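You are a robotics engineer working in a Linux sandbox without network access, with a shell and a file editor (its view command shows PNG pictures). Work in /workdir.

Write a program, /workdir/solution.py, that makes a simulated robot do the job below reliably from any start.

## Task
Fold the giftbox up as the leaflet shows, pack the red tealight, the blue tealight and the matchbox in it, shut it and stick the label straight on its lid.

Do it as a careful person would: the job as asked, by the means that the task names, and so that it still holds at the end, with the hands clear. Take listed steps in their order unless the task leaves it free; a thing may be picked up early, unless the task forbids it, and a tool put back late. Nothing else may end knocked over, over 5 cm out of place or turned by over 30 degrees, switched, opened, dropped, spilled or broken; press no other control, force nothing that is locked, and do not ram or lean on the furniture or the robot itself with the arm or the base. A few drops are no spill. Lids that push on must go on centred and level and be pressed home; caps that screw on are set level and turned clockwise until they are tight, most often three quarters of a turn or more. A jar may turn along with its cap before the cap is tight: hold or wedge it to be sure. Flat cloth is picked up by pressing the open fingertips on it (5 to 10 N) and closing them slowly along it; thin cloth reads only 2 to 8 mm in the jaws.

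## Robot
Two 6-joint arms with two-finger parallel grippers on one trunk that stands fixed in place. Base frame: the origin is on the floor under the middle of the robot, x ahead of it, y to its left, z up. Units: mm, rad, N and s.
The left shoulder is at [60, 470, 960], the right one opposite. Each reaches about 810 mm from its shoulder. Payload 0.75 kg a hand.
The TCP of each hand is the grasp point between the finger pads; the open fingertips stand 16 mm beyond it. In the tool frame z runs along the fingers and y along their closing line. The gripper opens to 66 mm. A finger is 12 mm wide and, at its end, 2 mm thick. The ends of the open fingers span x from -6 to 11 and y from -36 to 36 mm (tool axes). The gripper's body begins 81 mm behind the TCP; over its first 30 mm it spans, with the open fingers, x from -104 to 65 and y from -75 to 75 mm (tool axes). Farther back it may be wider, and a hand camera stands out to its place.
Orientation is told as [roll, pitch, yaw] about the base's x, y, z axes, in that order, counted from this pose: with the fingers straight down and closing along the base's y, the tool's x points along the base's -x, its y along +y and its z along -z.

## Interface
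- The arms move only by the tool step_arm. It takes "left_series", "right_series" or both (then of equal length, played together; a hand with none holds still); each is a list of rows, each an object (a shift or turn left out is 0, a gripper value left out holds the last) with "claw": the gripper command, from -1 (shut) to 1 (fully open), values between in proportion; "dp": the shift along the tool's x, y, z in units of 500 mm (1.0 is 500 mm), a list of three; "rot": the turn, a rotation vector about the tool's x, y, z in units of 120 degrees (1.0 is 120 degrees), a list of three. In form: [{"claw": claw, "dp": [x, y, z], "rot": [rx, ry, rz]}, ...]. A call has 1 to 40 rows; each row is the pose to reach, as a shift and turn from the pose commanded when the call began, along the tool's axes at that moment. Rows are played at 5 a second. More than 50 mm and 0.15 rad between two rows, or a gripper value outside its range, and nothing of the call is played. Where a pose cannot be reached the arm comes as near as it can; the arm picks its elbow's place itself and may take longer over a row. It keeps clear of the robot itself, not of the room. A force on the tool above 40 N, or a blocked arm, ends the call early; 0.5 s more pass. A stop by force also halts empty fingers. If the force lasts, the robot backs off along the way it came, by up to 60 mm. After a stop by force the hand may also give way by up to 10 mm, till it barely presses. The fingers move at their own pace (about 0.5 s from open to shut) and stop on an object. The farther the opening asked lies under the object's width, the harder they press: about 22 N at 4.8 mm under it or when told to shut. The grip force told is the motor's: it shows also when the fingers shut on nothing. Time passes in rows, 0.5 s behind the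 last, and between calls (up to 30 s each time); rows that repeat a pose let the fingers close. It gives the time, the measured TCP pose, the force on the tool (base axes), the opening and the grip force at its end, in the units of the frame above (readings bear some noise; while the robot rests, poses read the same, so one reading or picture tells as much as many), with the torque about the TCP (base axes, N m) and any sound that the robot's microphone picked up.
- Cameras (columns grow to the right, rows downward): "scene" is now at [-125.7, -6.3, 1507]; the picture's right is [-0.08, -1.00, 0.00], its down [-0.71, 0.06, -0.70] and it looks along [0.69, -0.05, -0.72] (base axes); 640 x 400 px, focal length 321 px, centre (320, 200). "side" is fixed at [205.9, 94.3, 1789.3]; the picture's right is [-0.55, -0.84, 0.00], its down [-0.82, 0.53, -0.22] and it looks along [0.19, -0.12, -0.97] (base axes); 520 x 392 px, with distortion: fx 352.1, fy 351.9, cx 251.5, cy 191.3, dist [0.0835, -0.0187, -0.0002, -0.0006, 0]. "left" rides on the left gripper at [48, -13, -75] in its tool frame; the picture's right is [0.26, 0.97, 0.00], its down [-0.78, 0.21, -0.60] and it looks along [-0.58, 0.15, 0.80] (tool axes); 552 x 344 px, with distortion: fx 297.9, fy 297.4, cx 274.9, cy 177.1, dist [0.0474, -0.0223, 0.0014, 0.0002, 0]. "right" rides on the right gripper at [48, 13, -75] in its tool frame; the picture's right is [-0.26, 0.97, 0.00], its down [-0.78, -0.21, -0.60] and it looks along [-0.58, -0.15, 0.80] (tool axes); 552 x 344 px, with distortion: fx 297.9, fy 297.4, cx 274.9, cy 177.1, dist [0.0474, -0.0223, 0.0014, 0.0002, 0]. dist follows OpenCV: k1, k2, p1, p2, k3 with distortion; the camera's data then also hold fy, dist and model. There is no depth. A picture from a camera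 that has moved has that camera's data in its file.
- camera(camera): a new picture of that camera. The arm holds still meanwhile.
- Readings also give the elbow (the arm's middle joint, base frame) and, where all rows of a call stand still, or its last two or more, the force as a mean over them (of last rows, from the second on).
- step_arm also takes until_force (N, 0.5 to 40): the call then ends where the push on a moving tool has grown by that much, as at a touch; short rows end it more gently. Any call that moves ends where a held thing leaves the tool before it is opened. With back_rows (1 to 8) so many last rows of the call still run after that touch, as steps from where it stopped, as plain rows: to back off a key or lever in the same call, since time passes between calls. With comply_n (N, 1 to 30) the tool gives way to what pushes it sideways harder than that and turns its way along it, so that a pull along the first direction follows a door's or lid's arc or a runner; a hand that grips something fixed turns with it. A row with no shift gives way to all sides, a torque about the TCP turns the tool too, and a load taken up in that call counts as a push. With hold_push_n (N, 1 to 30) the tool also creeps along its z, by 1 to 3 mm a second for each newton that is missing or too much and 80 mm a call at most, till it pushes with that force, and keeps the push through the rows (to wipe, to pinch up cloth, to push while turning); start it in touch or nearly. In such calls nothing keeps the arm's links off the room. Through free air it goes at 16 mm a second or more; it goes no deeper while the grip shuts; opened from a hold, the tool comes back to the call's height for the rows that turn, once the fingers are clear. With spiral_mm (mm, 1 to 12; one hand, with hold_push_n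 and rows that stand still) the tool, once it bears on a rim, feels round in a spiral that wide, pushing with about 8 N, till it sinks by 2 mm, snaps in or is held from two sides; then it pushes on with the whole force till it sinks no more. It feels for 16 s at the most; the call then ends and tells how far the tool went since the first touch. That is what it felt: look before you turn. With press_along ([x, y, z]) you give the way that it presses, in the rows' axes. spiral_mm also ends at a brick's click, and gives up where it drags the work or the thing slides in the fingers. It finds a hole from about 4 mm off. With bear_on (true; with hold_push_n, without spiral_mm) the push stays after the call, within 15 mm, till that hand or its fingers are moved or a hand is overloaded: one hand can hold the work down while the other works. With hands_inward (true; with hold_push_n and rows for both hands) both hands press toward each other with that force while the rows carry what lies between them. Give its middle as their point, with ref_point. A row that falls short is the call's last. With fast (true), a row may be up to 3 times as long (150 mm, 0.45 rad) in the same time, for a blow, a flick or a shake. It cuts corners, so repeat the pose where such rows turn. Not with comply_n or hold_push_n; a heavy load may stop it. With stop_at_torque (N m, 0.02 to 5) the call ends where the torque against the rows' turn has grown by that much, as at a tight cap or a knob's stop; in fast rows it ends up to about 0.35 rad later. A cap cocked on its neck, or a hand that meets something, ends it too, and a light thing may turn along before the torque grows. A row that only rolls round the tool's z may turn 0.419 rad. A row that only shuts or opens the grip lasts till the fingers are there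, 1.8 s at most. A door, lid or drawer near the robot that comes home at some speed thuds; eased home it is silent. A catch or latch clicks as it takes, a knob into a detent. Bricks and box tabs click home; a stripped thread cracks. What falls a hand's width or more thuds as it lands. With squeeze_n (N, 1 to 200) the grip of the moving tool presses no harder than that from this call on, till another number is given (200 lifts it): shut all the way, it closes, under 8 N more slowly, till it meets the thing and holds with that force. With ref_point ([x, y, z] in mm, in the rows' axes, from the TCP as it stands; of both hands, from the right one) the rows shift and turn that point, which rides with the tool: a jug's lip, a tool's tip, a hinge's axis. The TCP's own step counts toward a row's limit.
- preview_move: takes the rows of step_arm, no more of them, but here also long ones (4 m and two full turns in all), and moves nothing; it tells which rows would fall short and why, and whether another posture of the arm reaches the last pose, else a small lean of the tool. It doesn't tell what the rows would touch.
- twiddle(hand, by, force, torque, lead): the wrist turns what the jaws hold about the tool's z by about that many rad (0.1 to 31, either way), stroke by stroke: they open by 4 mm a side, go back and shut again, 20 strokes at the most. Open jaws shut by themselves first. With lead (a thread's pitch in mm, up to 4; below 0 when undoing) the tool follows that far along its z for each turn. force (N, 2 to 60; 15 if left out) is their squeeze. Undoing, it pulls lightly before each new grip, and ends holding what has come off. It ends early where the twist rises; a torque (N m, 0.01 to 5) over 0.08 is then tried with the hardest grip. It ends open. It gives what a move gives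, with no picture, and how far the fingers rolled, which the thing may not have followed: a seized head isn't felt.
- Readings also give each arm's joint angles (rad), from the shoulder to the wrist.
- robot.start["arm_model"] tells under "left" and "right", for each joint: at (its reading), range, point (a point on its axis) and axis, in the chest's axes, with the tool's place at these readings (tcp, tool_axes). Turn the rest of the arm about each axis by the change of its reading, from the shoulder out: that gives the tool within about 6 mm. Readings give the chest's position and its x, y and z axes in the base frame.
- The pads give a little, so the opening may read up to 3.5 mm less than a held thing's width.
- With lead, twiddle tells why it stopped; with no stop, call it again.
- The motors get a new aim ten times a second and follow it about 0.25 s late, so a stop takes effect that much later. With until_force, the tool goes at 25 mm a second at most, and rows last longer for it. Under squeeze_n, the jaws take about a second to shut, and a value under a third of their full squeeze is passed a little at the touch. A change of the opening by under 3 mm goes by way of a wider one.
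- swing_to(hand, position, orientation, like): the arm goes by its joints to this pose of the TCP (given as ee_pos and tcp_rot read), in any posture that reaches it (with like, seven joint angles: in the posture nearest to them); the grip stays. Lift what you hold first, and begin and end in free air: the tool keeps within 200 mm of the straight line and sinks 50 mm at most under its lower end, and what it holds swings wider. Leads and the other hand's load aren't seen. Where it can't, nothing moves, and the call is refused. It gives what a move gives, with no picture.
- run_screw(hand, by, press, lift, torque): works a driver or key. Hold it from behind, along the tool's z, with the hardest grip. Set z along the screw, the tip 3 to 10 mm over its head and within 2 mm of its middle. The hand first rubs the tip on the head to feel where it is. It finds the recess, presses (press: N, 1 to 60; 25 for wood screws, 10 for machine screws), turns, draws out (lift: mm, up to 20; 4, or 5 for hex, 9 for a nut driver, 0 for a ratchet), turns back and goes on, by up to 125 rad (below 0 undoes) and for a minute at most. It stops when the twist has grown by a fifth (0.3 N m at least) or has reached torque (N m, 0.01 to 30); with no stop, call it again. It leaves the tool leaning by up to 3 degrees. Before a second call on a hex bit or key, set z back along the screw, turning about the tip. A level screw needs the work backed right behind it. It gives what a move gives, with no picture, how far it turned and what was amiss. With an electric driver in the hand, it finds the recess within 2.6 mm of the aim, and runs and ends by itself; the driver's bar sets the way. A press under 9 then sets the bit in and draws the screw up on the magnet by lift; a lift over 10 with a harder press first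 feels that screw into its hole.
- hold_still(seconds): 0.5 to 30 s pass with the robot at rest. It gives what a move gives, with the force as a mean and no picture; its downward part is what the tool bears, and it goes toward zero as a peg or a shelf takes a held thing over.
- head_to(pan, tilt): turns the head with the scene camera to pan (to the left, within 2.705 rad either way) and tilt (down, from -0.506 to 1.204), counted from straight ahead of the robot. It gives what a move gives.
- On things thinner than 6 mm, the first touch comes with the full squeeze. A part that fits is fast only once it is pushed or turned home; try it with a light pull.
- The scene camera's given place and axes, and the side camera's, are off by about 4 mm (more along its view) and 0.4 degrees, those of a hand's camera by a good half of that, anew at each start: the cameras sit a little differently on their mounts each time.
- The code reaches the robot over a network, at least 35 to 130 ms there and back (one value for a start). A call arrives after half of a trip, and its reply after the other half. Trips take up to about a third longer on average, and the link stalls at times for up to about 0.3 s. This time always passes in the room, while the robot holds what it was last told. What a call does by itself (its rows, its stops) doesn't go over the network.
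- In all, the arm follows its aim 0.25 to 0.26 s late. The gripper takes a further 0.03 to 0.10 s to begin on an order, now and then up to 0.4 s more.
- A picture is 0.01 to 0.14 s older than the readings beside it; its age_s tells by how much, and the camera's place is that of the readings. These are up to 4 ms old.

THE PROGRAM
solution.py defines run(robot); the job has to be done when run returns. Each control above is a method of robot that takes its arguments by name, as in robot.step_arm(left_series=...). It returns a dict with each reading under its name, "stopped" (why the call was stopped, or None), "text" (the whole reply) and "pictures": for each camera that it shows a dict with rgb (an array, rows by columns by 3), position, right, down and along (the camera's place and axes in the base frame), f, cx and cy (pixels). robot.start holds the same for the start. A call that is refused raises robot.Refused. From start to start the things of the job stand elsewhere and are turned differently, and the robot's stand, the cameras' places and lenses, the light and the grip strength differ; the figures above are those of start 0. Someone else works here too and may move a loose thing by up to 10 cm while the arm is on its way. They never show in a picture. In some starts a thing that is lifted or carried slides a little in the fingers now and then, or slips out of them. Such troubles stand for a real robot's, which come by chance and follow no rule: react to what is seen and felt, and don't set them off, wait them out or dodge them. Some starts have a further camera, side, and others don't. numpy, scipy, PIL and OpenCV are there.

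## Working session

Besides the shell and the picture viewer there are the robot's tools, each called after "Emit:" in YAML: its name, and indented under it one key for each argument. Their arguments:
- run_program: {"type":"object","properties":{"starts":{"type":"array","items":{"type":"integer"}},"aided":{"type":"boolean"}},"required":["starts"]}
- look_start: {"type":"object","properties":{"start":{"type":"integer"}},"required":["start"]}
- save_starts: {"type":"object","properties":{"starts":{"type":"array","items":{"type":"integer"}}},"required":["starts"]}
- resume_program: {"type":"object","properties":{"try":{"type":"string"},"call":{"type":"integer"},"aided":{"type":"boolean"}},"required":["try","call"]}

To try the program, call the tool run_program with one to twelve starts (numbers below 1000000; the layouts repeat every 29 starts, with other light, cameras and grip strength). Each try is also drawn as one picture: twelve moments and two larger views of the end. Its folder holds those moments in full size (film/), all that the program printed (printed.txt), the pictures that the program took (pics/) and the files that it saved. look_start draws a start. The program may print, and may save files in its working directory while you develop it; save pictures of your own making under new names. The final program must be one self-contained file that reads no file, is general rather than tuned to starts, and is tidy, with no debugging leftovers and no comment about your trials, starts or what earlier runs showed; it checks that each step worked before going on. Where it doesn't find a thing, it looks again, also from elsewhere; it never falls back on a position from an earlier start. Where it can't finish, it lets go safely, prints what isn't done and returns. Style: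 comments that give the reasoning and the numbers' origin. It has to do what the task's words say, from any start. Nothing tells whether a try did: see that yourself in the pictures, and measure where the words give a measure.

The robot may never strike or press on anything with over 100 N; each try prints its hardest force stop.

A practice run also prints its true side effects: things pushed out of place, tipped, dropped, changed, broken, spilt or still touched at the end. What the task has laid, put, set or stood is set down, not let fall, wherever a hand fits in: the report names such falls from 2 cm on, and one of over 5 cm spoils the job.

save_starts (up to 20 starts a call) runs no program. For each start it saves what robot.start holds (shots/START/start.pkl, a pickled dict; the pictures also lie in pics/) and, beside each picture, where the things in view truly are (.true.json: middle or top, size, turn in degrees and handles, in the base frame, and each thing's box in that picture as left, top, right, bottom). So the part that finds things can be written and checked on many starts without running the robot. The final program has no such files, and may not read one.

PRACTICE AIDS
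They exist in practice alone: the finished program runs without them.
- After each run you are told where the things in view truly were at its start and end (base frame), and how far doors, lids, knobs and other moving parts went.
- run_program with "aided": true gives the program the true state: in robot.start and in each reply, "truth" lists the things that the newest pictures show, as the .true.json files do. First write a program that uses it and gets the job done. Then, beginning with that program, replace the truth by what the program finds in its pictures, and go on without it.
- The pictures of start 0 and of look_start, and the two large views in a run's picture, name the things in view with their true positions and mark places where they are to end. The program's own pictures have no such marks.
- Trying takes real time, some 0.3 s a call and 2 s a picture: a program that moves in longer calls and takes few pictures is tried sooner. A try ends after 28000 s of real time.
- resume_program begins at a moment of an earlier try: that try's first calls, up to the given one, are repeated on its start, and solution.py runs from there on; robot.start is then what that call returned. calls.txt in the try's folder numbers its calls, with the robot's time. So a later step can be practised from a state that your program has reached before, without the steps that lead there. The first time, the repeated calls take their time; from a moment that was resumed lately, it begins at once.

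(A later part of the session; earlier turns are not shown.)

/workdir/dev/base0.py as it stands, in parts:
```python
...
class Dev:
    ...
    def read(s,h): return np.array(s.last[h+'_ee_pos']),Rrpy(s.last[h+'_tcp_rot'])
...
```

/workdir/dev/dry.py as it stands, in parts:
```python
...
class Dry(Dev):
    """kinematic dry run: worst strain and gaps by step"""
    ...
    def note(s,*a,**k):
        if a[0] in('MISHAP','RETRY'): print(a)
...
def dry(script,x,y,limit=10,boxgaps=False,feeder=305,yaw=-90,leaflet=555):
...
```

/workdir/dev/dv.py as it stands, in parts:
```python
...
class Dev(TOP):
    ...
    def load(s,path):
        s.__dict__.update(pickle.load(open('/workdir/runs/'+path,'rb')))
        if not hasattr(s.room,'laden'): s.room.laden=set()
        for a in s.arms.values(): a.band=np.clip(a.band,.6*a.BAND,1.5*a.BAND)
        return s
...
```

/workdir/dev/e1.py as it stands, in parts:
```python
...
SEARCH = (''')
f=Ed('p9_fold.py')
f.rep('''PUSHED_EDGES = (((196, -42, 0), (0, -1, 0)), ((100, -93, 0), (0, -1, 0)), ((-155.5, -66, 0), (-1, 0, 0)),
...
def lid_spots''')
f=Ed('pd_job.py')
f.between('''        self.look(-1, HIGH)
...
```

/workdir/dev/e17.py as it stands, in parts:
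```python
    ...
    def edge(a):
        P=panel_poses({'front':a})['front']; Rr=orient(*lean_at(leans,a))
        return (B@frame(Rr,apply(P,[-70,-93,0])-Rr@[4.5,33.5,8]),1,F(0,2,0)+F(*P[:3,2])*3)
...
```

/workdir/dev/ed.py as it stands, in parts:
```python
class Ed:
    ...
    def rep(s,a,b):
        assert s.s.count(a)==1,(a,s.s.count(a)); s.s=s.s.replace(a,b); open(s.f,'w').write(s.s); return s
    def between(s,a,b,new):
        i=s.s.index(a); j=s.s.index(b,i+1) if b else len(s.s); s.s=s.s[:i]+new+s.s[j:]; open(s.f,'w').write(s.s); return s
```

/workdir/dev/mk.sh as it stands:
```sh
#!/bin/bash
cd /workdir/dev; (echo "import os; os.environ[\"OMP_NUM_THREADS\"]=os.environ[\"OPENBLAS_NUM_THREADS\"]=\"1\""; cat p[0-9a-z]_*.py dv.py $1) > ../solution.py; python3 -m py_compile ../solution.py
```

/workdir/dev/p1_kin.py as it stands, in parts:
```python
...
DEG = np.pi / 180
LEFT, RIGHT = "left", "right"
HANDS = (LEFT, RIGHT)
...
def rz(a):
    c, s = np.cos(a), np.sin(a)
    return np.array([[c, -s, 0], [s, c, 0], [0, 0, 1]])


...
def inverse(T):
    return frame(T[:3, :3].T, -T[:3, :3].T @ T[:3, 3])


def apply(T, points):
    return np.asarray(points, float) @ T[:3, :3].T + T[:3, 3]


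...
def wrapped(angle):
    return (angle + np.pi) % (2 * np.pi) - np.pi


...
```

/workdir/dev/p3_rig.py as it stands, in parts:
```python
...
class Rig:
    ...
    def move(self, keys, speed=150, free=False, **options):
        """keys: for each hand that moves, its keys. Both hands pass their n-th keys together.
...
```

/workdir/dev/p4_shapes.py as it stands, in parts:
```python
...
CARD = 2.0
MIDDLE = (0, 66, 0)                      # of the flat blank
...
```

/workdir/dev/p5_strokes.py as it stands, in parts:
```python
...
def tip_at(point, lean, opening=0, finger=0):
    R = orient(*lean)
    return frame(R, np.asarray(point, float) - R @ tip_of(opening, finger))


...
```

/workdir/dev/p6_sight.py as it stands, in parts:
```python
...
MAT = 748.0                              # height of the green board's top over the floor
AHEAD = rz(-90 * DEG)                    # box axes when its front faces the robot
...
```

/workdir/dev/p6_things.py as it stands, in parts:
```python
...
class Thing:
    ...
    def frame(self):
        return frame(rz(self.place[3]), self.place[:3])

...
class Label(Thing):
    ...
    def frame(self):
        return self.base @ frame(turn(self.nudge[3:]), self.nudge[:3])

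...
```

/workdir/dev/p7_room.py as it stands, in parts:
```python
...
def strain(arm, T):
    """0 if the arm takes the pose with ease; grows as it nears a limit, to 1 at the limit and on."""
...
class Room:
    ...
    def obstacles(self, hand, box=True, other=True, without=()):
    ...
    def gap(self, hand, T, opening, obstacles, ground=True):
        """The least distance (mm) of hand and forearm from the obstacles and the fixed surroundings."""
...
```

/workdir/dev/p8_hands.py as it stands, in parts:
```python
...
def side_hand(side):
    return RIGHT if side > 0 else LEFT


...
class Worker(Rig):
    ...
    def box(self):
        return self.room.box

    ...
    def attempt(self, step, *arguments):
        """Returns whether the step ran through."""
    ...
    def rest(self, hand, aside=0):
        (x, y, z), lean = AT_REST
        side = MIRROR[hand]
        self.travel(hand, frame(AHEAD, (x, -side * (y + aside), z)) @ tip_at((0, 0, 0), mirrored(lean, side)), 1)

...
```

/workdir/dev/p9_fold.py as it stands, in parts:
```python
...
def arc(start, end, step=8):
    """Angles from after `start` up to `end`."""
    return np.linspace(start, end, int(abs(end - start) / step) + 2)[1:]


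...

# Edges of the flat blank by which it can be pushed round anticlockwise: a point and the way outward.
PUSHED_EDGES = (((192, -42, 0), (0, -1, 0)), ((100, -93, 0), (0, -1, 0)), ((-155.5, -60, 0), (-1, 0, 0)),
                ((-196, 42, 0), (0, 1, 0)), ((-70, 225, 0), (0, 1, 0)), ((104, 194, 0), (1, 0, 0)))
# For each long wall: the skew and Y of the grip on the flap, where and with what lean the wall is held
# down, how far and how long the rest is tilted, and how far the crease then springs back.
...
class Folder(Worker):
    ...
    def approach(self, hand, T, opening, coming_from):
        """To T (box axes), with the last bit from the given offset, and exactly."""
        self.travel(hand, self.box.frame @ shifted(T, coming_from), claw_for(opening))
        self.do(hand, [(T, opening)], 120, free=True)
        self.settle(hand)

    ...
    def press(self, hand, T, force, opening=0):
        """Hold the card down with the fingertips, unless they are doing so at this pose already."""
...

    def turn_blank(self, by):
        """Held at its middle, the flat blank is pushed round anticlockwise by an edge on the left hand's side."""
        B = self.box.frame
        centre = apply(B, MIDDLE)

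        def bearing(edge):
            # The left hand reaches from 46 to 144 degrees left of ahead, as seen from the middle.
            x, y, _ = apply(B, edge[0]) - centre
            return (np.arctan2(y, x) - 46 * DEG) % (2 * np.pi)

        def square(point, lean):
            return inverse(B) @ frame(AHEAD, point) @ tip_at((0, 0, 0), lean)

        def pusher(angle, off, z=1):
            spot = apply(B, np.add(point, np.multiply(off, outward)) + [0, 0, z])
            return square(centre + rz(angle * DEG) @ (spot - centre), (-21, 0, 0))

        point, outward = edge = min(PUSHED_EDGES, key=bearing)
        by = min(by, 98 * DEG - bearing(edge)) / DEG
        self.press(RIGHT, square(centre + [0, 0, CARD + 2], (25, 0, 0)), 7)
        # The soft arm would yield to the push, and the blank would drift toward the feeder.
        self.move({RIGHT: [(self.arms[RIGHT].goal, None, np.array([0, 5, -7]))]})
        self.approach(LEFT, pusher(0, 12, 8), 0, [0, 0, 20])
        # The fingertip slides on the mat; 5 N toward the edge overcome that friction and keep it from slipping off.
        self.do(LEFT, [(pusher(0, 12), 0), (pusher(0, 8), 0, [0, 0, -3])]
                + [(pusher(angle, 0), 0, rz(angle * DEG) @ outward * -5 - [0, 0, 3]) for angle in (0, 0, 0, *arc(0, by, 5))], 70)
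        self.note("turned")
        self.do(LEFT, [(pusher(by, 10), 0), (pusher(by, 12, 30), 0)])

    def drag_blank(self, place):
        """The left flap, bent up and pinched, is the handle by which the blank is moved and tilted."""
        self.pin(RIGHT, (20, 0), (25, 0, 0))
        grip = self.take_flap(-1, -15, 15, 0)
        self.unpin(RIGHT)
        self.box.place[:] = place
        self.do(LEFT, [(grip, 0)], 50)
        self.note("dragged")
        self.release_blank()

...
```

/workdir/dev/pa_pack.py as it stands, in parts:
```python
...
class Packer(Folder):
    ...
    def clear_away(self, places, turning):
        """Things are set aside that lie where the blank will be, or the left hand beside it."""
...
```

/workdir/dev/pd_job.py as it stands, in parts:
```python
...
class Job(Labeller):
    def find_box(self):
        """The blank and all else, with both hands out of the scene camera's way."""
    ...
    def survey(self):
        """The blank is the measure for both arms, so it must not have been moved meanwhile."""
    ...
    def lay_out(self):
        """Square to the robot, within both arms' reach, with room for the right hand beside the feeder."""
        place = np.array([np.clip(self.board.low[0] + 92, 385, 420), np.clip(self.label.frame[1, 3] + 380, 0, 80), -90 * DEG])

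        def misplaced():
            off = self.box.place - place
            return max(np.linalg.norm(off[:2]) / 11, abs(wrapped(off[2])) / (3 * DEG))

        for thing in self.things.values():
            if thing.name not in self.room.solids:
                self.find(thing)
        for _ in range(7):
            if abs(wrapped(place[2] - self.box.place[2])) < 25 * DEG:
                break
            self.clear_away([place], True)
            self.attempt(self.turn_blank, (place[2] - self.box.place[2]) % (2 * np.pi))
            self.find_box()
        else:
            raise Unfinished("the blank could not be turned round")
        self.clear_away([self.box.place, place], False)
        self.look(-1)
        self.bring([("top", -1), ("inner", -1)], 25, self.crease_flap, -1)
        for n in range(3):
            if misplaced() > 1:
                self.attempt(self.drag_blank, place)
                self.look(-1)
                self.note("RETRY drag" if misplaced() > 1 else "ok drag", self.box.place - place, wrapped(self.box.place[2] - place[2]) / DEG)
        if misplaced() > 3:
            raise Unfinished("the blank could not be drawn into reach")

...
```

```bash
cd /workdir/dev; ls ../runs/100_start0/state_* | head -20 | tr '\n' ' '; cat > t7.py <<'E'
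exec(open('/workdir/dev/dry.py').read())
class Fake: Refused=KeyError
f=Fake(); f.start=pickle.load(open('/workdir/shots/0/start.pkl','rb')); g=Dry(f); g.load('100_start0/state_51.pkl')
F=g.room.solids['feeder']; print(F.min(0),F.max(0),g.box.place,g.label.frame[:3,3])
for name,pt in(('wing',(135,48)),('tuck',(104,128))):
  out=[]
  for pl in((-25,0,0),(-25,10,0),(-30,0,-40),(-30,0,40)):
    for lean in((21,0,0),(10,0,0),(15,0,40),(15,0,90),(25,0,90),(15,0,-40),(15,0,180),(15,0,140)):
        w=[];s=0
        for c in((445,-22),(425,-45)):
            centre=np.array([*c,MAT])
            P=frame(AHEAD,centre+[0,0,4])@tip_at((0,0,0),pl); g.arms[LEFT].goal=P; g.arms[LEFT].claw=-1
            ob=g.room.obstacles(RIGHT,box=False)
            for psi in(165,180,200,225,250,275):
                T=frame(AHEAD,centre+rz(psi*DEG)@[*pt,1])@tip_at((0,0,0),lean)
                w.append(round(g.room.gap(RIGHT,T,0,ob,False))); s=max(s,strain(g.arms[RIGHT],T),strain(g.arms[LEFT],P))
        out.append((min(w)-30*s,pl,lean,w,round(s,1)))
  print(name)
  for o in sorted(out)[::-1][:6]: print('  ',o[1:])
E
python3 t7.py
```

```text
../runs/100_start0/state_101.pkl ../runs/100_start0/state_119.pkl ../runs/100_start0/state_138.pkl ../runs/100_start0/state_158.pkl ../runs/100_start0/state_177.pkl ../runs/100_start0/state_195.pkl ../runs/100_start0/state_216.pkl ../runs/100_start0/state_30.pkl ../runs/100_start0/state_51.pkl ../runs/100_start0/state_53.pkl ../runs/100_start0/state_55.pkl ../runs/100_start0/state_68.pkl ../runs/100_start0/state_70.pkl ../runs/100_start0/state_72.pkl ../runs/100_start0/state_83.pkl ../runs/100_start0/state_9.pkl [ 420. -362.  748.] [ 562. -242.  825.] [519.3  -7.2   1.7] [ 451. -302.  823.]
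wing
   ((-30, 0, 40), (10, 0, 0), [2, 30, 37, 22, 5, 5, 2, 30, 37, 23, 3, 5], 0)
   ((-30, 0, 40), (15, 0, 140), [19, 27, 38, 22, -1, -2, 16, 22, 28, 23, -3, -3], 0)
   ((-30, 0, 40), (15, 0, 40), [-1, 12, 20, 15, -1, -2, -1, 12, 20, 11, -3, -1], 0)
   ((-30, 0, 40), (15, 0, -40), [19, 40, 31, 7, -3, -2, 19, 29, 32, 7, 0, -3], 0)
   ((-30, 0, -40), (15, 0, 140), [9, 27, 38, 22, -1, -2, 9, 22, 28, 23, -3, -3], 0)
   ((-30, 0, -40), (15, 0, -40), [9, 31, 31, 7, -3, -2, 9, 29, 32, 7, 0, -3], 0)
tuck
   ((-25, 0, 0), (25, 0, 90), [40, 27, 1, -11, -11, 21, 25, 24, -1, -12, -7, 0], np.float64(0.7))
   ((-30, 0, 40), (25, 0, 90), [40, 27, 1, -11, -11, 21, 25, 24, -1, -12, -7, 0], np.float64(0.7))
   ((-30, 0, -40), (25, 0, 90), [40, 27, 1, -11, -11, 21, 25, 24, -1, -12, -7, 0], np.float64(0.7))
   ((-25, 0, 0), (21, 0, 0), [40, 31, -5, -10, -9, 17, 38, 18, 15, -11, -10, -5], np.float64(1.0))
   ((-30, 0, 40), (21, 0, 0), [40, 31, -5, -10, -9, 17, 38, 18, 15, -11, -10, -5], np.float64(1.0))
   ((-30, 0, -40), (21, 0, 0), [40, 31, -5, -10, -9, 17, 38, 18, 15, -11, -10, -5], np.float64(1.0))
```

```bash
cd /workdir/dev; cat > x_turn.py <<'E'
exec(open('ed.py').read())
e=Ed('p9_fold.py')
e.between('# Edges of the flat blank by which','# For each long wall','''# Edges of the flat blank that lie nearly along the radius, by which it can be pushed round anticlockwise:
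# the angle still to turn when the hand reaches no farther, the hand's side, a point and the way outward.
PUSHES = ((90, -1, (178, -43.5, 0), (0, -1, 0)), (40, 1, (133, 111.5, 0), (0.77, -0.64, 0)),
          (0, -1, (-178, 43.5, 0), (0, 1, 0)))
''')
e.between('    def turn_blank(self, by):','    def drag_blank','''    def turn_blank(self, by):
        """One hand holds the flat blank lightly at its middle, the other pushes it round by an edge."""
        B, way = self.box.frame, np.sign(by)
        until, side, point, outward = next(push for push in PUSHES if abs(by) > push[0] + 14)
        side, centre, by = side * way, apply(B, MIDDLE), by - way * until
        hand, holder = side_hand(side), side_hand(-side)
        radius, outward = (B[:3, :3] @ np.multiply(v, [way, 1, 1]) for v in (np.subtract(point, MIDDLE), outward))
        V = self.V

        def square(point, lean):
            return frame(AHEAD, point) @ tip_at((0, 0, 0), lean)

        def middle(angle):
            return centre + np.array([0, V["shift"] if until > 45 else V["shift"] / 2, 0]) * angle / by

        def pusher(angle, off, z=1, push=0, down=0):
            R = rz(angle * DEG)
            T = square(middle(angle) + R @ (radius + off * outward) + [0, 0, z], (15, 0, -30) if side > 0 else (-21, 0, 0))
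            return T, -1, -push * R @ outward - [0, 0, down]

        def pivot(angle):
            return square(middle(angle) + [0, 0, CARD + 2], (-30, 0, 30) if side > 0 else (25, 0, 0)), -1, np.array([0, 0, -V["pin"]])

        self.press(holder, inverse(B) @ pivot(0)[0], V["pin"])
        self.approach(hand, inverse(B) @ pusher(0, 11, 8)[0], 0, [0, 0, 20])
        self.move({hand: [pusher(0, 11), pusher(0, 8, down=V["down"]), pusher(0, 0, down=V["down"])]}, 40)
        self.note("engaged")
        for part in np.array_split(arc(0, by, 5), 3):
            self.move({hand: [pusher(angle, 0, 1, V["push"], V["down"]) for angle in part], holder: [pivot(angle) for angle in part]}, 70)
            self.note("turned %.0f" % part[-1])
        self.move({hand: [pusher(by, 8), pusher(by, 10, 30)]}, 60)

''')
e=Ed('pd_job.py')
e.rep('self.attempt(self.turn_blank, (place[2] - self.box.place[2]) % (2 * np.pi))','self.attempt(self.turn_blank, wrapped(place[2] - self.box.place[2]) / DEG)')
E
cat ed.py; python3 x_turn.py
cat > h1.py <<'E'
def run(robot):
    import os
    k=int(os.getcwd().split('start')[-1])//29 if 'start' in os.getcwd() else int(robot.start['left_ee_pos'][0]*10)%12
    g=Dev(robot); g.quiet=True
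    g.V=[dict(pin=p,push=f,shift=s,down=d) for p,f,s,d in((7,0,0,3),(7,0,25,3),(7,2,25,3),(7,4,25,3),(7,4,0,3),(4,0,25,2),(4,2,25,2),(4,2,0,2),(11,2,25,3),(11,5,25,3),(11,5,0,3),(5,3,25,3))][k%12]
    print(os.getcwd(),g.V); g.note(str(g.V))
    g.survey()
    place = np.array([np.clip(g.board.low[0] + 92, 385, 420), np.clip(g.label.frame[1, 3] + 380, 0, 80), -90 * DEG])
    for _ in range(5):
        print('yaw %.0f'%(g.box.place[2]/DEG%360),apply(g.box.frame,MIDDLE)[:2])
        if abs(wrapped(place[2] - g.box.place[2])) < 25 * DEG: break
        g.clear_away([place], True)
        g.attempt(g.turn_blank, wrapped(place[2] - g.box.place[2]) / DEG)
        g.find_box()
E
./mk.sh h1.py; cat > t8.py <<'E'
exec(open('/workdir/dev/dry.py').read())
class Fake: Refused=KeyError
f=Fake(); f.start=pickle.load(open('/workdir/shots/0/start.pkl','rb')); g=Dry(f); g.load('100_start0/state_83.pkl'); g.limit=10; g.boxgaps=False
g.V=dict(pin=7,push=2,shift=25,down=3)
for a in g.arms.values(): a.adrift=False
for c,psi in(((450,-16),98),((430,-20),170),((440,-15),225)):
    g.box.place[:]=*(np.array(c)-rz(psi*DEG)[:2,:2]@[0,66]),psi*DEG
    for h in HANDS: g.rest(h,190)
    g.worst={}; g.turn_blank(270-psi); print(psi,g.worst)
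E
python3 t8.py
```

```text
class Ed:
    def __init__(s,f): s.f='/workdir/dev/'+f; s.s=open(s.f).read()
    def rep(s,a,b):
        assert s.s.count(a)==1,(a,s.s.count(a)); s.s=s.s.replace(a,b); open(s.f,'w').write(s.s); return s
    def between(s,a,b,new):
        i=s.s.index(a); j=s.s.index(b,i+1) if b else len(s.s); s.s=s.s[:i]+new+s.s[j:]; open(s.f,'w').write(s.s); return s
98 {}
170 {('turn_blank:195', 'r', 'feeder'): np.float32(9.557194)}
225 {}
```

Emit:
run_program:
  starts: [0,29,58,87,116,145,174,203,232,261,290,319]
  aided: true

```text
start 0: the program ran to its end; ended at 362 s after 188 calls; force stops 0; side effects: none; picture: runs/101_start0/film.png
truly, at the start (base frame, mm): giftbox middle [510.0, -13.0, 749.0], turned 98.0 degrees; red tealight middle [577.0, 289.0, 759.0], turned -107.0 degrees; giftbox inside top [506.0, -13.0, 750.0], turned 98.0 degrees; blue tealight middle [284.0, 236.0, 759.0], turned 162.0 degrees; matchbox middle [451.0, 372.0, 756.0], turned -134.0 degrees; label middle [443.0, -305.0, 823.0], turned -90.0 degrees; giftbox tuck flap middle [309.0, -41.0, 749.0], turned to -0.0 degrees (shut 90.0, open 0.0); giftbox lid middle [373.0, -32.0, 749.0], turned to -0.0 degrees (shut 90.0, open 0.0); giftbox right inner wall middle [484.0, 176.0, 749.0], turned to -0.0 degrees (shut 90.0, open 0.0); giftbox right wall top middle [487.0, 151.0, 749.0], turned to -0.0 degrees (shut 90.0, open 0.0); giftbox right back ear middle [425.0, 109.0, 749.0], turned to 0.0 degrees (shut 90.0, open 0.0); giftbox right lid wing middle [355.0, 91.0, 749.0], turned to 0.0 degrees (shut 90.0, open 0.0); giftbox right outer wall middle [491.0, 125.0, 749.0], turned to 0.0 degrees (shut 90.0, open 0.0); giftbox back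 wall middle [441.0, -22.0, 749.0], turned to -0.0 degrees (shut 90.0, open 0.0); giftbox left lid wing middle [389.0, -155.0, 749.0], turned to 0.0 degrees (shut 90.0, open 0.0); green project board middle [454.0, 0.0, 744.0], turned -90.0 degrees
truly, at the end (base frame, mm): giftbox middle [382.0, -44.0, 749.0], turned 168.0 degrees; red tealight middle [572.0, 322.0, 759.0], turned -107.0 degrees; giftbox inside top [381.0, -47.0, 750.0], turned 168.0 degrees; blue tealight middle [335.0, 430.0, 751.0], turned 162.0 degrees; matchbox middle [451.0, 372.0, 756.0], turned -134.0 degrees; label middle [444.0, -305.0, 823.0], turned -90.0 degrees; label feeder middle [496.0, -305.0, 785.0], turned -90.0 degrees; giftbox tuck flap middle [340.0, -242.0, 749.0], turned to -0.0 degrees (shut 90.0, open 0.0); giftbox lid middle [353.0, -178.0, 749.0], turned to -0.0 degrees (shut 90.0, open 0.0); giftbox left lid wing middle [475.0, -206.0, 749.0], turned to 0.1 degrees (shut 90.0, open 0.0); giftbox right lid wing middle [231.0, -154.0, 749.0], turned to -1.4 degrees (shut 90.0, open 0.0)
truly, parts that move: giftbox tuck flap turns from 90 (shut) to 0 (open) degrees: -0 at the start, -0 to 0.1 on the way, -0 at the end; giftbox lid turns from 90 (shut) to 0 (open) degrees: -0 at the start, -0.1 to 0.1 on the way, -0 at the end; giftbox right inner wall turns from 90 (shut) to 0 (open) degrees: -0 at the start, -1.3 to 0.1 on the way, -1.3 at the end; giftbox right wall top turns from 90 (shut) to 0 (open) degrees: -0 at the start, -4.3 to -0 on the way, -1.5 at the end; giftbox right back ear turns from 90 (shut) to 0 (open) degrees: 0 at the start, 0 to 0.2 on the way, 0.2 at the end; giftbox right lid wing turns from 90 (shut) to 0 (open) degrees: 0 at the start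, -1.5 to 0.1 on the way, -1.4 at the end; giftbox right outer wall turns from 90 (shut) to 0 (open) degrees: 0 at the start, -2.1 to 0 on the way, -0.1 at the end; giftbox back wall turns from 90 (shut) to 0 (open) degrees: -0 at the start, -0 to 0.4 on the way, 0 at the end
/workdir/runs/101_start0 {'pin': 7, 'push': 0, 'shift': 0, 'down': 3}
yaw 98 [453.9 -16.4]
yaw 158 [410.3 -74.3]
116 MISHAP turn_blank out of reach t207 | box off [31.1 29.8  9. ] t0
yaw 167 [ 379.2 -101. ]
133 MISHAP turn_blank out of reach t247 | 
yaw 167 [ 378.7 -100.6]
yaw 167 [ 379.  -102.1]

start 29: the program ran to its end; ended at 311 s after 164 calls; force stops 0; side effects: none; picture: runs/101_start29/film.png
truly, at the start (base frame, mm): giftbox middle [510.0, -13.0, 749.0], turned 98.0 degrees; red tealight middle [577.0, 289.0, 759.0], turned -107.0 degrees; giftbox inside top [506.0, -13.0, 750.0], turned 98.0 degrees; blue tealight middle [284.0, 236.0, 759.0], turned 162.0 degrees; matchbox middle [451.0, 372.0, 756.0], turned -134.0 degrees; label middle [443.0, -305.0, 823.0], turned -90.0 degrees; giftbox tuck flap middle [309.0, -41.0, 749.0], turned to -0.0 degrees (shut 90.0, open 0.0); giftbox lid middle [373.0, -32.0, 749.0], turned to -0.0 degrees (shut 90.0, open 0.0); giftbox right lid wing middle [355.0, 91.0, 749.0], turned to 0.0 degrees (shut 90.0, open 0.0); giftbox right back ear middle [425.0, 109.0, 749.0], turned to 0.0 degrees (shut 90.0, open 0.0); giftbox right inner wall middle [484.0, 176.0, 749.0], turned to -0.0 degrees (shut 90.0, open 0.0); giftbox right wall top middle [487.0, 151.0, 749.0], turned to -0.0 degrees (shut 90.0, open 0.0); giftbox left lid wing middle [389.0, -155.0, 749.0], turned to 0.0 degrees (shut 90.0, open 0.0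); giftbox right outer wall middle [491.0, 125.0, 749.0], turned to 0.0 degrees (shut 90.0, open 0.0); giftbox back wall middle [441.0, -22.0, 749.0], turned to -0.0 degrees (shut 90.0, open 0.0); giftbox left back ear middle [461.0, -154.0, 749.0], turned to 0.0 degrees (shut 90.0, open 0.0)
truly, at the end (base frame, mm): giftbox middle [423.0, 27.0, 749.0], turned -144.0 degrees; red tealight middle [580.0, 323.0, 759.0], turned -107.0 degrees; giftbox inside top [425.0, 24.0, 750.0], turned -144.0 degrees; blue tealight middle [333.0, 423.0, 751.0], turned 163.0 degrees; matchbox middle [451.0, 372.0, 756.0], turned -134.0 degrees; label middle [443.0, -305.0, 823.0], turned -90.0 degrees; label feeder middle [495.0, -305.0, 785.0], turned -90.0 degrees; giftbox right lid wing middle [404.0, -159.0, 749.0], turned to -0.0 degrees (shut 90.0, open 0.0)
truly, parts that move: giftbox tuck flap turns from 90 (shut) to 0 (open) degrees: -0 at the start, -0 to -0 on the way, 0 at the end; giftbox lid turns from 90 (shut) to 0 (open) degrees: -0 at the start, -0.1 to 0.1 on the way, 0.1 at the end; giftbox right lid wing turns from 90 (shut) to 0 (open) degrees: 0 at the start, 0 to 0.1 on the way, -0 at the end; giftbox right back ear turns from 90 (shut) to 0 (open) degrees: 0 at the start, 0 to 0.3 on the way, 0.3 at the end; giftbox right inner wall turns from 90 (shut) to 0 (open) degrees: -0 at the start, -0.6 to -0 on the way, -0.5 at the end; giftbox right wall top turns from 90 (shut) to 0 (open) degrees: -0 at the start, -0.4 to -0 on the way, -0.3 at the end; giftbox left lid wing turns from 90 (shut) to 0 (open) degrees: 0 at the start, 0 to 0.2 on the way, 0.2 at the end; giftbox right outer wall turns from 90 (shut) to 0 (open) degrees: 0 at the start, 0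 to 0.4 on the way, 0.4 at the end
/workdir/runs/101_start29 {'pin': 7, 'push': 0, 'shift': 25, 'down': 3}
yaw 98 [438.8 -22.4]
yaw 167 [429.2 -35.3]
yaw 216 [456.1 -26.5]
136 MISHAP turn_blank out of reach t254 | Lout 0
yaw 216 [455.9 -26.7]
145 MISHAP turn_blank out of reach t275 | 
yaw 216 [456.  -26.6]
158 MISHAP turn_blank out of reach t300 |

start 58: the program ran to its end; ended at 301 s after 154 calls; force stops 0; side effects: none; picture: runs/101_start58/film.png
truly, at the start (base frame, mm): giftbox middle [510.0, -13.0, 749.0], turned 98.0 degrees; red tealight middle [577.0, 289.0, 759.0], turned -107.0 degrees; giftbox inside top [506.0, -14.0, 750.0], turned 98.0 degrees; blue tealight middle [284.0, 236.0, 759.0], turned 162.0 degrees; matchbox middle [451.0, 372.0, 756.0], turned -134.0 degrees; label middle [443.0, -305.0, 823.0], turned -90.0 degrees; giftbox tuck flap middle [309.0, -41.0, 749.0], turned to -0.0 degrees (shut 90.0, open 0.0); giftbox right lid wing middle [355.0, 91.0, 749.0], turned to 0.0 degrees (shut 90.0, open 0.0); giftbox right back ear middle [425.0, 109.0, 749.0], turned to 0.0 degrees (shut 90.0, open 0.0); giftbox right inner wall middle [484.0, 176.0, 749.0], turned to -0.0 degrees (shut 90.0, open 0.0); giftbox right wall top middle [487.0, 151.0, 749.0], turned to -0.0 degrees (shut 90.0, open 0.0); giftbox lid middle [373.0, -32.0, 749.0], turned to -0.0 degrees (shut 90.0, open 0.0); giftbox right outer wall middle [491.0, 125.0, 749.0], turned to 0.0 degrees (shut 90.0, open 0.0); giftbox left lid wing middle [389.0, -155.0, 749.0], turned to 0.0 degrees (shut 90.0, open 0.0); giftbox back wall middle [441.0, -23.0, 749.0], turned to -0.0 degrees (shut 90.0, open 0.0); giftbox right front ear middle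 [559.0, 128.0, 749.0], turned to -0.0 degrees (shut 90.0, open 0.0)
truly, at the end (base frame, mm): giftbox middle [422.0, 28.0, 749.0], turned -143.0 degrees; red tealight middle [574.0, 321.0, 759.0], turned -109.0 degrees; giftbox inside top [425.0, 24.0, 750.0], turned -143.0 degrees; blue tealight middle [336.0, 425.0, 751.0], turned 162.0 degrees; matchbox middle [451.0, 372.0, 756.0], turned -134.0 degrees; label middle [443.0, -305.0, 823.0], turned -90.0 degrees; label feeder middle [495.0, -305.0, 785.0], turned -90.0 degrees; giftbox right lid wing middle [408.0, -159.0, 749.0], turned to 0.1 degrees (shut 90.0, open 0.0)
truly, parts that move: giftbox tuck flap turns from 90 (shut) to 0 (open) degrees: -0 at the start, -0 to -0 on the way, 0 at the end; giftbox right lid wing turns from 90 (shut) to 0 (open) degrees: 0 at the start, 0 to 0.5 on the way, 0.1 at the end; giftbox right back ear turns from 90 (shut) to 0 (open) degrees: 0 at the start, 0 to 0.4 on the way, 0.4 at the end; giftbox right inner wall turns from 90 (shut) to 0 (open) degrees: -0 at the start, -0 to 0.9 on the way, 0.6 at the end; giftbox right wall top turns from 90 (shut) to 0 (open) degrees: -0 at the start, -0 to 1 on the way, 0.6 at the end; giftbox lid turns from 90 (shut) to 0 (open) degrees: -0 at the start, -0 to 0.1 on the way, 0.1 at the end; giftbox right outer wall turns from 90 (shut) to 0 (open) degrees: 0 at the start, 0 to 1.3 on the way, 0.1 at the end; giftbox left lid wing turns from 90 (shut) to 0 (open) degrees: 0 at the start, 0 to 0.2 on the way, 0.2 at the end
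/workdir/runs/101_start58 {'pin': 7, 'push': 2, 'shift': 25, 'down': 3}
yaw 98 [449.5 -22.9]
yaw 169 [443.5 -30.2]
yaw 218 [467.7 -25.3]
124 MISHAP turn_blank out of reach t240 | 
yaw 218 [467.7 -25.3]
136 MISHAP turn_blank out of reach t265 | Lout 0
yaw 218 [467.7 -25.3]
148 MISHAP turn_blank out of reach t289 |

start 87: the program ran to its end; ended at 329 s after 167 calls; force stops 0; side effects: none; picture: runs/101_start87/film.png
truly, at the start (base frame, mm): giftbox middle [510.0, -13.0, 749.0], turned 98.0 degrees; red tealight middle [577.0, 289.0, 759.0], turned -107.0 degrees; giftbox inside top [506.0, -14.0, 750.0], turned 98.0 degrees; blue tealight middle [284.0, 236.0, 759.0], turned 162.0 degrees; matchbox middle [451.0, 372.0, 756.0], turned -134.0 degrees; label middle [443.0, -305.0, 823.0], turned -90.0 degrees; giftbox tuck flap middle [309.0, -41.0, 749.0], turned to -0.0 degrees (shut 90.0, open 0.0); giftbox lid middle [373.0, -32.0, 749.0], turned to -0.0 degrees (shut 90.0, open 0.0); giftbox left lid wing middle [389.0, -155.0, 749.0], turned to 0.0 degrees (shut 90.0, open 0.0); giftbox back wall middle [441.0, -23.0, 749.0], turned to -0.0 degrees (shut 90.0, open 0.0); giftbox left back ear middle [461.0, -154.0, 749.0], turned to 0.0 degrees (shut 90.0, open 0.0); green project board middle [454.0, 0.0, 744.0], turned -90.0 degrees; giftbox right lid wing middle [355.0, 91.0, 749.0], turned to 0.0 degrees (shut 90.0, open 0.0); giftbox left outer wall middle [529.0, -151.0, 749.0], turned to 0.0 degrees (shut 90.0, open 0.0); giftbox left wall top middle [533.0, -177.0, 749.0], turned to -0.0 degrees (shut 90.0, open 0.0); giftbox right back ear middle [425.0, 109.0, 749.0], turned to 0.0 degrees (shut 90.0, open 0.0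)
truly, at the end (base frame, mm): giftbox middle [420.0, 17.0, 749.0], turned -139.0 degrees; red tealight middle [578.0, 319.0, 759.0], turned -107.0 degrees; giftbox inside top [423.0, 14.0, 750.0], turned -139.0 degrees; blue tealight middle [325.0, 432.0, 751.0], turned 162.0 degrees; matchbox middle [451.0, 372.0, 756.0], turned -134.0 degrees; label middle [443.0, -305.0, 823.0], turned -90.0 degrees; label feeder middle [495.0, -305.0, 785.0], turned -90.0 degrees; giftbox right lid wing middle [418.0, -170.0, 749.0], turned to 0.1 degrees (shut 90.0, open 0.0)
truly, parts that move: giftbox tuck flap turns from 90 (shut) to 0 (open) degrees: -0 at the start, -0 to 0.1 on the way, 0 at the end; giftbox lid turns from 90 (shut) to 0 (open) degrees: -0 at the start, -0.1 to 0.2 on the way, 0.1 at the end; giftbox left lid wing turns from 90 (shut) to 0 (open) degrees: 0 at the start, 0 to 0.2 on the way, 0.2 at the end; giftbox back wall turns from 90 (shut) to 0 (open) degrees: -0 at the start, -0 to 0.2 on the way, 0.1 at the end; giftbox left back ear turns from 90 (shut) to 0 (open) degrees: 0 at the start, 0 to 0.3 on the way, 0.3 at the end; giftbox right lid wing turns from 90 (shut) to 0 (open) degrees: 0 at the start, 0 to 0.2 on the way, 0.1 at the end; giftbox left outer wall turns from 90 (shut) to 0 (open) degrees: 0 at the start, 0 to 6 on the way, 0.1 at the end; giftbox left wall top turns from 90 (shut) to 0 (open) degrees: -0 at the start, -0 to 3.5 on the way, 3.4 at the end
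/workdir/runs/101_start87 {'pin': 7, 'push': 4, 'shift': 25, 'down': 3}
yaw 97 [452.  -19.3]
yaw 167 [443.4 -34.6]
yaw 173 [446.5 -35.6]
yaw 221 [470.6 -30.2]
152 MISHAP turn_blank out of reach t296 | Lout 0
yaw 221 [470.7 -30.2]
161 MISHAP turn_blank out of reach t317 |

start 116: the program ran to its end; ended at 352 s after 175 calls; force stops 0; side effects: none; picture: runs/101_start116/film.png
truly, at the start (base frame, mm): giftbox middle [510.0, -13.0, 749.0], turned 98.0 degrees; red tealight middle [577.0, 289.0, 759.0], turned -107.0 degrees; giftbox inside top [506.0, -14.0, 750.0], turned 98.0 degrees; blue tealight middle [284.0, 236.0, 759.0], turned 162.0 degrees; matchbox middle [451.0, 372.0, 756.0], turned -134.0 degrees; label middle [443.0, -305.0, 823.0], turned -90.0 degrees; giftbox tuck flap middle [309.0, -41.0, 749.0], turned to -0.0 degrees (shut 90.0, open 0.0); giftbox lid middle [373.0, -32.0, 749.0], turned to -0.0 degrees (shut 90.0, open 0.0); giftbox left lid wing middle [389.0, -155.0, 749.0], turned to 0.0 degrees (shut 90.0, open 0.0); giftbox right inner wall middle [484.0, 176.0, 749.0], turned to -0.0 degrees (shut 90.0, open 0.0); giftbox right wall top middle [487.0, 151.0, 749.0], turned to -0.0 degrees (shut 90.0, open 0.0); giftbox back wall middle [441.0, -23.0, 749.0], turned to -0.0 degrees (shut 90.0, open 0.0); giftbox right back ear middle [425.0, 109.0, 749.0], turned to 0.0 degrees (shut 90.0, open 0.0); giftbox right lid wing middle [355.0, 91.0, 749.0], turned to 0.0 degrees (shut 90.0, open 0.0); giftbox right outer wall middle [491.0, 125.0, 749.0], turned to 0.0 degrees (shut 90.0, open 0.0); giftbox left back ear middle [461.0, -154.0, 749.0], turned to 0.0 degrees (shut 90.0, open 0.0)
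truly, at the end (base frame, mm): giftbox middle [369.0, -45.0, 749.0], turned 173.0 degrees; red tealight middle [581.0, 327.0, 759.0], turned -109.0 degrees; giftbox inside top [368.0, -49.0, 750.0], turned 173.0 degrees; blue tealight middle [334.0, 423.0, 751.0], turned 162.0 degrees; matchbox middle [451.0, 372.0, 756.0], turned -134.0 degrees; label middle [446.0, -305.0, 823.0], turned -92.0 degrees; label feeder middle [498.0, -307.0, 785.0], turned -92.0 degrees; giftbox tuck flap middle [343.0, -247.0, 749.0], turned to 0.0 degrees (shut 90.0, open 0.0); giftbox lid middle [351.0, -182.0, 749.0], turned to 0.0 degrees (shut 90.0, open 0.0); giftbox left lid wing middle [475.0, -199.0, 749.0], turned to 0.1 degrees (shut 90.0, open 0.0); giftbox right lid wing middle [228.0, -168.0, 747.0], turned to -6.5 degrees (shut 90.0, open 0.0)
truly, parts that move: giftbox tuck flap turns from 90 (shut) to 0 (open) degrees: -0 at the start, -0 to 0.2 on the way, 0 at the end; giftbox lid turns from 90 (shut) to 0 (open) degrees: -0 at the start, -0.1 to 0.2 on the way, 0 at the end; giftbox left lid wing turns from 90 (shut) to 0 (open) degrees: 0 at the start, 0 to 0.1 on the way, 0.1 at the end; giftbox right inner wall turns from 90 (shut) to 0 (open) degrees: -0 at the start, -0 to 0.5 on the way, 0.5 at the end; giftbox right wall top turns from 90 (shut) to 0 (open) degrees: -0 at the start, -0.1 to 0.2 on the way, 0.1 at the end; giftbox back wall turns from 90 (shut) to 0 (open) degrees: -0 at the start, -0.1 to 0.1 on the way, -0 at the end; giftbox right back ear turns from 90 (shut) to 0 (open) degrees: 0 at the start, 0 to 0.2 on the way, 0.2 at the end; giftbox right lid wing turns from 90 (shut) to 0 (open) degrees: 0 at the start, -6.5 to 0.9 on the way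, -6.5 at the end
/workdir/runs/101_start116 {'pin': 7, 'push': 4, 'shift': 0, 'down': 3}
yaw 98 [448.7 -27.7]
yaw 143 [414.6 -73.5]
yaw 167 [ 372.5 -108.9]
yaw 173 [ 364.2 -117.4]
149 MISHAP turn_blank out of reach t287 | 
yaw 173 [ 363.5 -116.6]
165 MISHAP turn_blank out of reach t329 |

start 145: the program ran to its end; ended at 312 s after 162 calls; force stops 0; side effects: none; picture: runs/101_start145/film.png
truly, at the start (base frame, mm): giftbox middle [510.0, -13.0, 749.0], turned 98.0 degrees; red tealight middle [577.0, 289.0, 759.0], turned -107.0 degrees; giftbox inside top [506.0, -14.0, 750.0], turned 98.0 degrees; blue tealight middle [284.0, 236.0, 759.0], turned 162.0 degrees; matchbox middle [451.0, 372.0, 756.0], turned -134.0 degrees; label middle [443.0, -305.0, 823.0], turned -90.0 degrees; giftbox lid middle [373.0, -32.0, 749.0], turned to -0.0 degrees (shut 90.0, open 0.0); giftbox tuck flap middle [309.0, -41.0, 749.0], turned to -0.0 degrees (shut 90.0, open 0.0); giftbox back wall middle [441.0, -23.0, 749.0], turned to -0.0 degrees (shut 90.0, open 0.0); giftbox left lid wing middle [389.0, -155.0, 749.0], turned to 0.0 degrees (shut 90.0, open 0.0); green project board middle [454.0, 0.0, 744.0], turned -90.0 degrees; giftbox right lid wing middle [355.0, 91.0, 749.0], turned to 0.0 degrees (shut 90.0, open 0.0); giftbox left back ear middle [461.0, -154.0, 749.0], turned to 0.0 degrees (shut 90.0, open 0.0); giftbox right back ear middle [425.0, 109.0, 749.0], turned to 0.0 degrees (shut 90.0, open 0.0); giftbox left outer wall middle [529.0, -151.0, 749.0], turned to 0.0 degrees (shut 90.0, open 0.0); giftbox right outer wall middle [491.0, 125.0, 749.0], turned to 0.0 degrees (shut 90.0, open 0.0)
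truly, at the end (base frame, mm): giftbox middle [418.0, 21.0, 749.0], turned -143.0 degrees; red tealight middle [579.0, 325.0, 759.0], turned -107.0 degrees; giftbox inside top [421.0, 18.0, 750.0], turned -143.0 degrees; blue tealight middle [332.0, 426.0, 751.0], turned 161.0 degrees; matchbox middle [451.0, 372.0, 756.0], turned -134.0 degrees; label middle [443.0, -305.0, 823.0], turned -90.0 degrees; label feeder middle [495.0, -305.0, 785.0], turned -90.0 degrees; giftbox right lid wing middle [404.0, -165.0, 749.0], turned to 0.0 degrees (shut 90.0, open 0.0)
truly, parts that move: giftbox lid turns from 90 (shut) to 0 (open) degrees: -0 at the start, -0.1 to 0.1 on the way, 0.1 at the end; giftbox tuck flap turns from 90 (shut) to 0 (open) degrees: -0 at the start, -0 to -0 on the way, 0 at the end; giftbox back wall turns from 90 (shut) to 0 (open) degrees: -0 at the start, -0 to 0.2 on the way, 0 at the end; giftbox left lid wing turns from 90 (shut) to 0 (open) degrees: 0 at the start, 0 to 0.1 on the way, 0.1 at the end; giftbox right lid wing turns from 90 (shut) to 0 (open) degrees: 0 at the start, 0 to 0.1 on the way, 0 at the end; giftbox left back ear turns from 90 (shut) to 0 (open) degrees: 0 at the start, 0 to 0.3 on the way, 0.3 at the end; giftbox right back ear turns from 90 (shut) to 0 (open) degrees: 0 at the start, 0 to 0.3 on the way, 0.3 at the end; giftbox left outer wall turns from 90 (shut) to 0 (open) degrees: 0 at the start, 0 to 3.7 on the way, 0.1 at the end
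/workdir/runs/101_start145 {'pin': 4, 'push': 0, 'shift': 25, 'down': 2}
yaw 98 [442.  -24.4]
yaw 162 [428.  -54.4]
yaw 176 [429.6 -39.7]
yaw 217 [455.9 -33.6]
145 MISHAP turn_blank out of reach t278 | 
yaw 217 [456.  -33.6]
156 MISHAP turn_blank out of reach t301 |

start 174: the program ran to its end; ended at 318 s after 162 calls; force stops 0; side effects: none; picture: runs/101_start174/film.png
truly, at the start (base frame, mm): giftbox middle [510.0, -13.0, 749.0], turned 98.0 degrees; red tealight middle [577.0, 289.0, 759.0], turned -107.0 degrees; giftbox inside top [506.0, -14.0, 750.0], turned 98.0 degrees; blue tealight middle [284.0, 236.0, 759.0], turned 162.0 degrees; matchbox middle [451.0, 372.0, 756.0], turned -134.0 degrees; label middle [443.0, -305.0, 823.0], turned -90.0 degrees; giftbox right inner wall middle [484.0, 176.0, 749.0], turned to -0.0 degrees (shut 90.0, open 0.0); giftbox right wall top middle [487.0, 151.0, 749.0], turned to -0.0 degrees (shut 90.0, open 0.0); giftbox right back ear middle [425.0, 109.0, 749.0], turned to 0.0 degrees (shut 90.0, open 0.0); giftbox right outer wall middle [491.0, 125.0, 749.0], turned to 0.0 degrees (shut 90.0, open 0.0); giftbox tuck flap middle [309.0, -41.0, 749.0], turned to -0.0 degrees (shut 90.0, open 0.0); giftbox right lid wing middle [355.0, 91.0, 749.0], turned to 0.0 degrees (shut 90.0, open 0.0); giftbox lid middle [373.0, -32.0, 749.0], turned to -0.0 degrees (shut 90.0, open 0.0); giftbox right front ear middle [559.0, 128.0, 749.0], turned to -0.0 degrees (shut 90.0, open 0.0); giftbox left lid wing middle [389.0, -155.0, 749.0], turned to 0.0 degrees (shut 90.0, open 0.0); giftbox back wall middle [441.0, -23.0, 749.0], turned to -0.0 degrees (shut 90.0, open 0.0)
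truly, at the end (base frame, mm): giftbox middle [422.0, 23.0, 749.0], turned -142.0 degrees; red tealight middle [576.0, 322.0, 759.0], turned -106.0 degrees; giftbox inside top [425.0, 19.0, 750.0], turned -142.0 degrees; blue tealight middle [316.0, 435.0, 751.0], turned 162.0 degrees; matchbox middle [451.0, 372.0, 756.0], turned -134.0 degrees; label middle [443.0, -305.0, 823.0], turned -90.0 degrees; label feeder middle [495.0, -305.0, 785.0], turned -90.0 degrees; giftbox right lid wing middle [411.0, -164.0, 749.0], turned to 0.0 degrees (shut 90.0, open 0.0)
truly, parts that move: giftbox right inner wall turns from 90 (shut) to 0 (open) degrees: -0 at the start, -0.2 to -0 on the way, 0 at the end; giftbox right wall top turns from 90 (shut) to 0 (open) degrees: -0 at the start, -0.2 to 0.2 on the way, 0.1 at the end; giftbox right back ear turns from 90 (shut) to 0 (open) degrees: 0 at the start, 0 to 0.3 on the way, 0.3 at the end; giftbox right outer wall turns from 90 (shut) to 0 (open) degrees: 0 at the start, 0 to 2 on the way, 0.1 at the end; giftbox tuck flap turns from 90 (shut) to 0 (open) degrees: -0 at the start, -0 to -0 on the way, -0 at the end; giftbox right lid wing turns from 90 (shut) to 0 (open) degrees: 0 at the start, 0 to 0.1 on the way, 0 at the end; giftbox lid turns from 90 (shut) to 0 (open) degrees: -0 at the start, -0 to -0 on the way, 0 at the end; giftbox right front ear turns from 90 (shut) to 0 (open) degrees: -0 at the start, -0 to 0.1 on the way, 0.1 at the end
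/workdir/runs/101_start174 {'pin': 4, 'push': 2, 'shift': 25, 'down': 2}
yaw 98 [446.3 -22. ]
yaw 164 [433.3 -44.2]
yaw 176 [435.8 -31. ]
yaw 218 [464.9 -28.9]
145 MISHAP turn_blank out of reach t283 | 
yaw 218 [464.8 -29.1]
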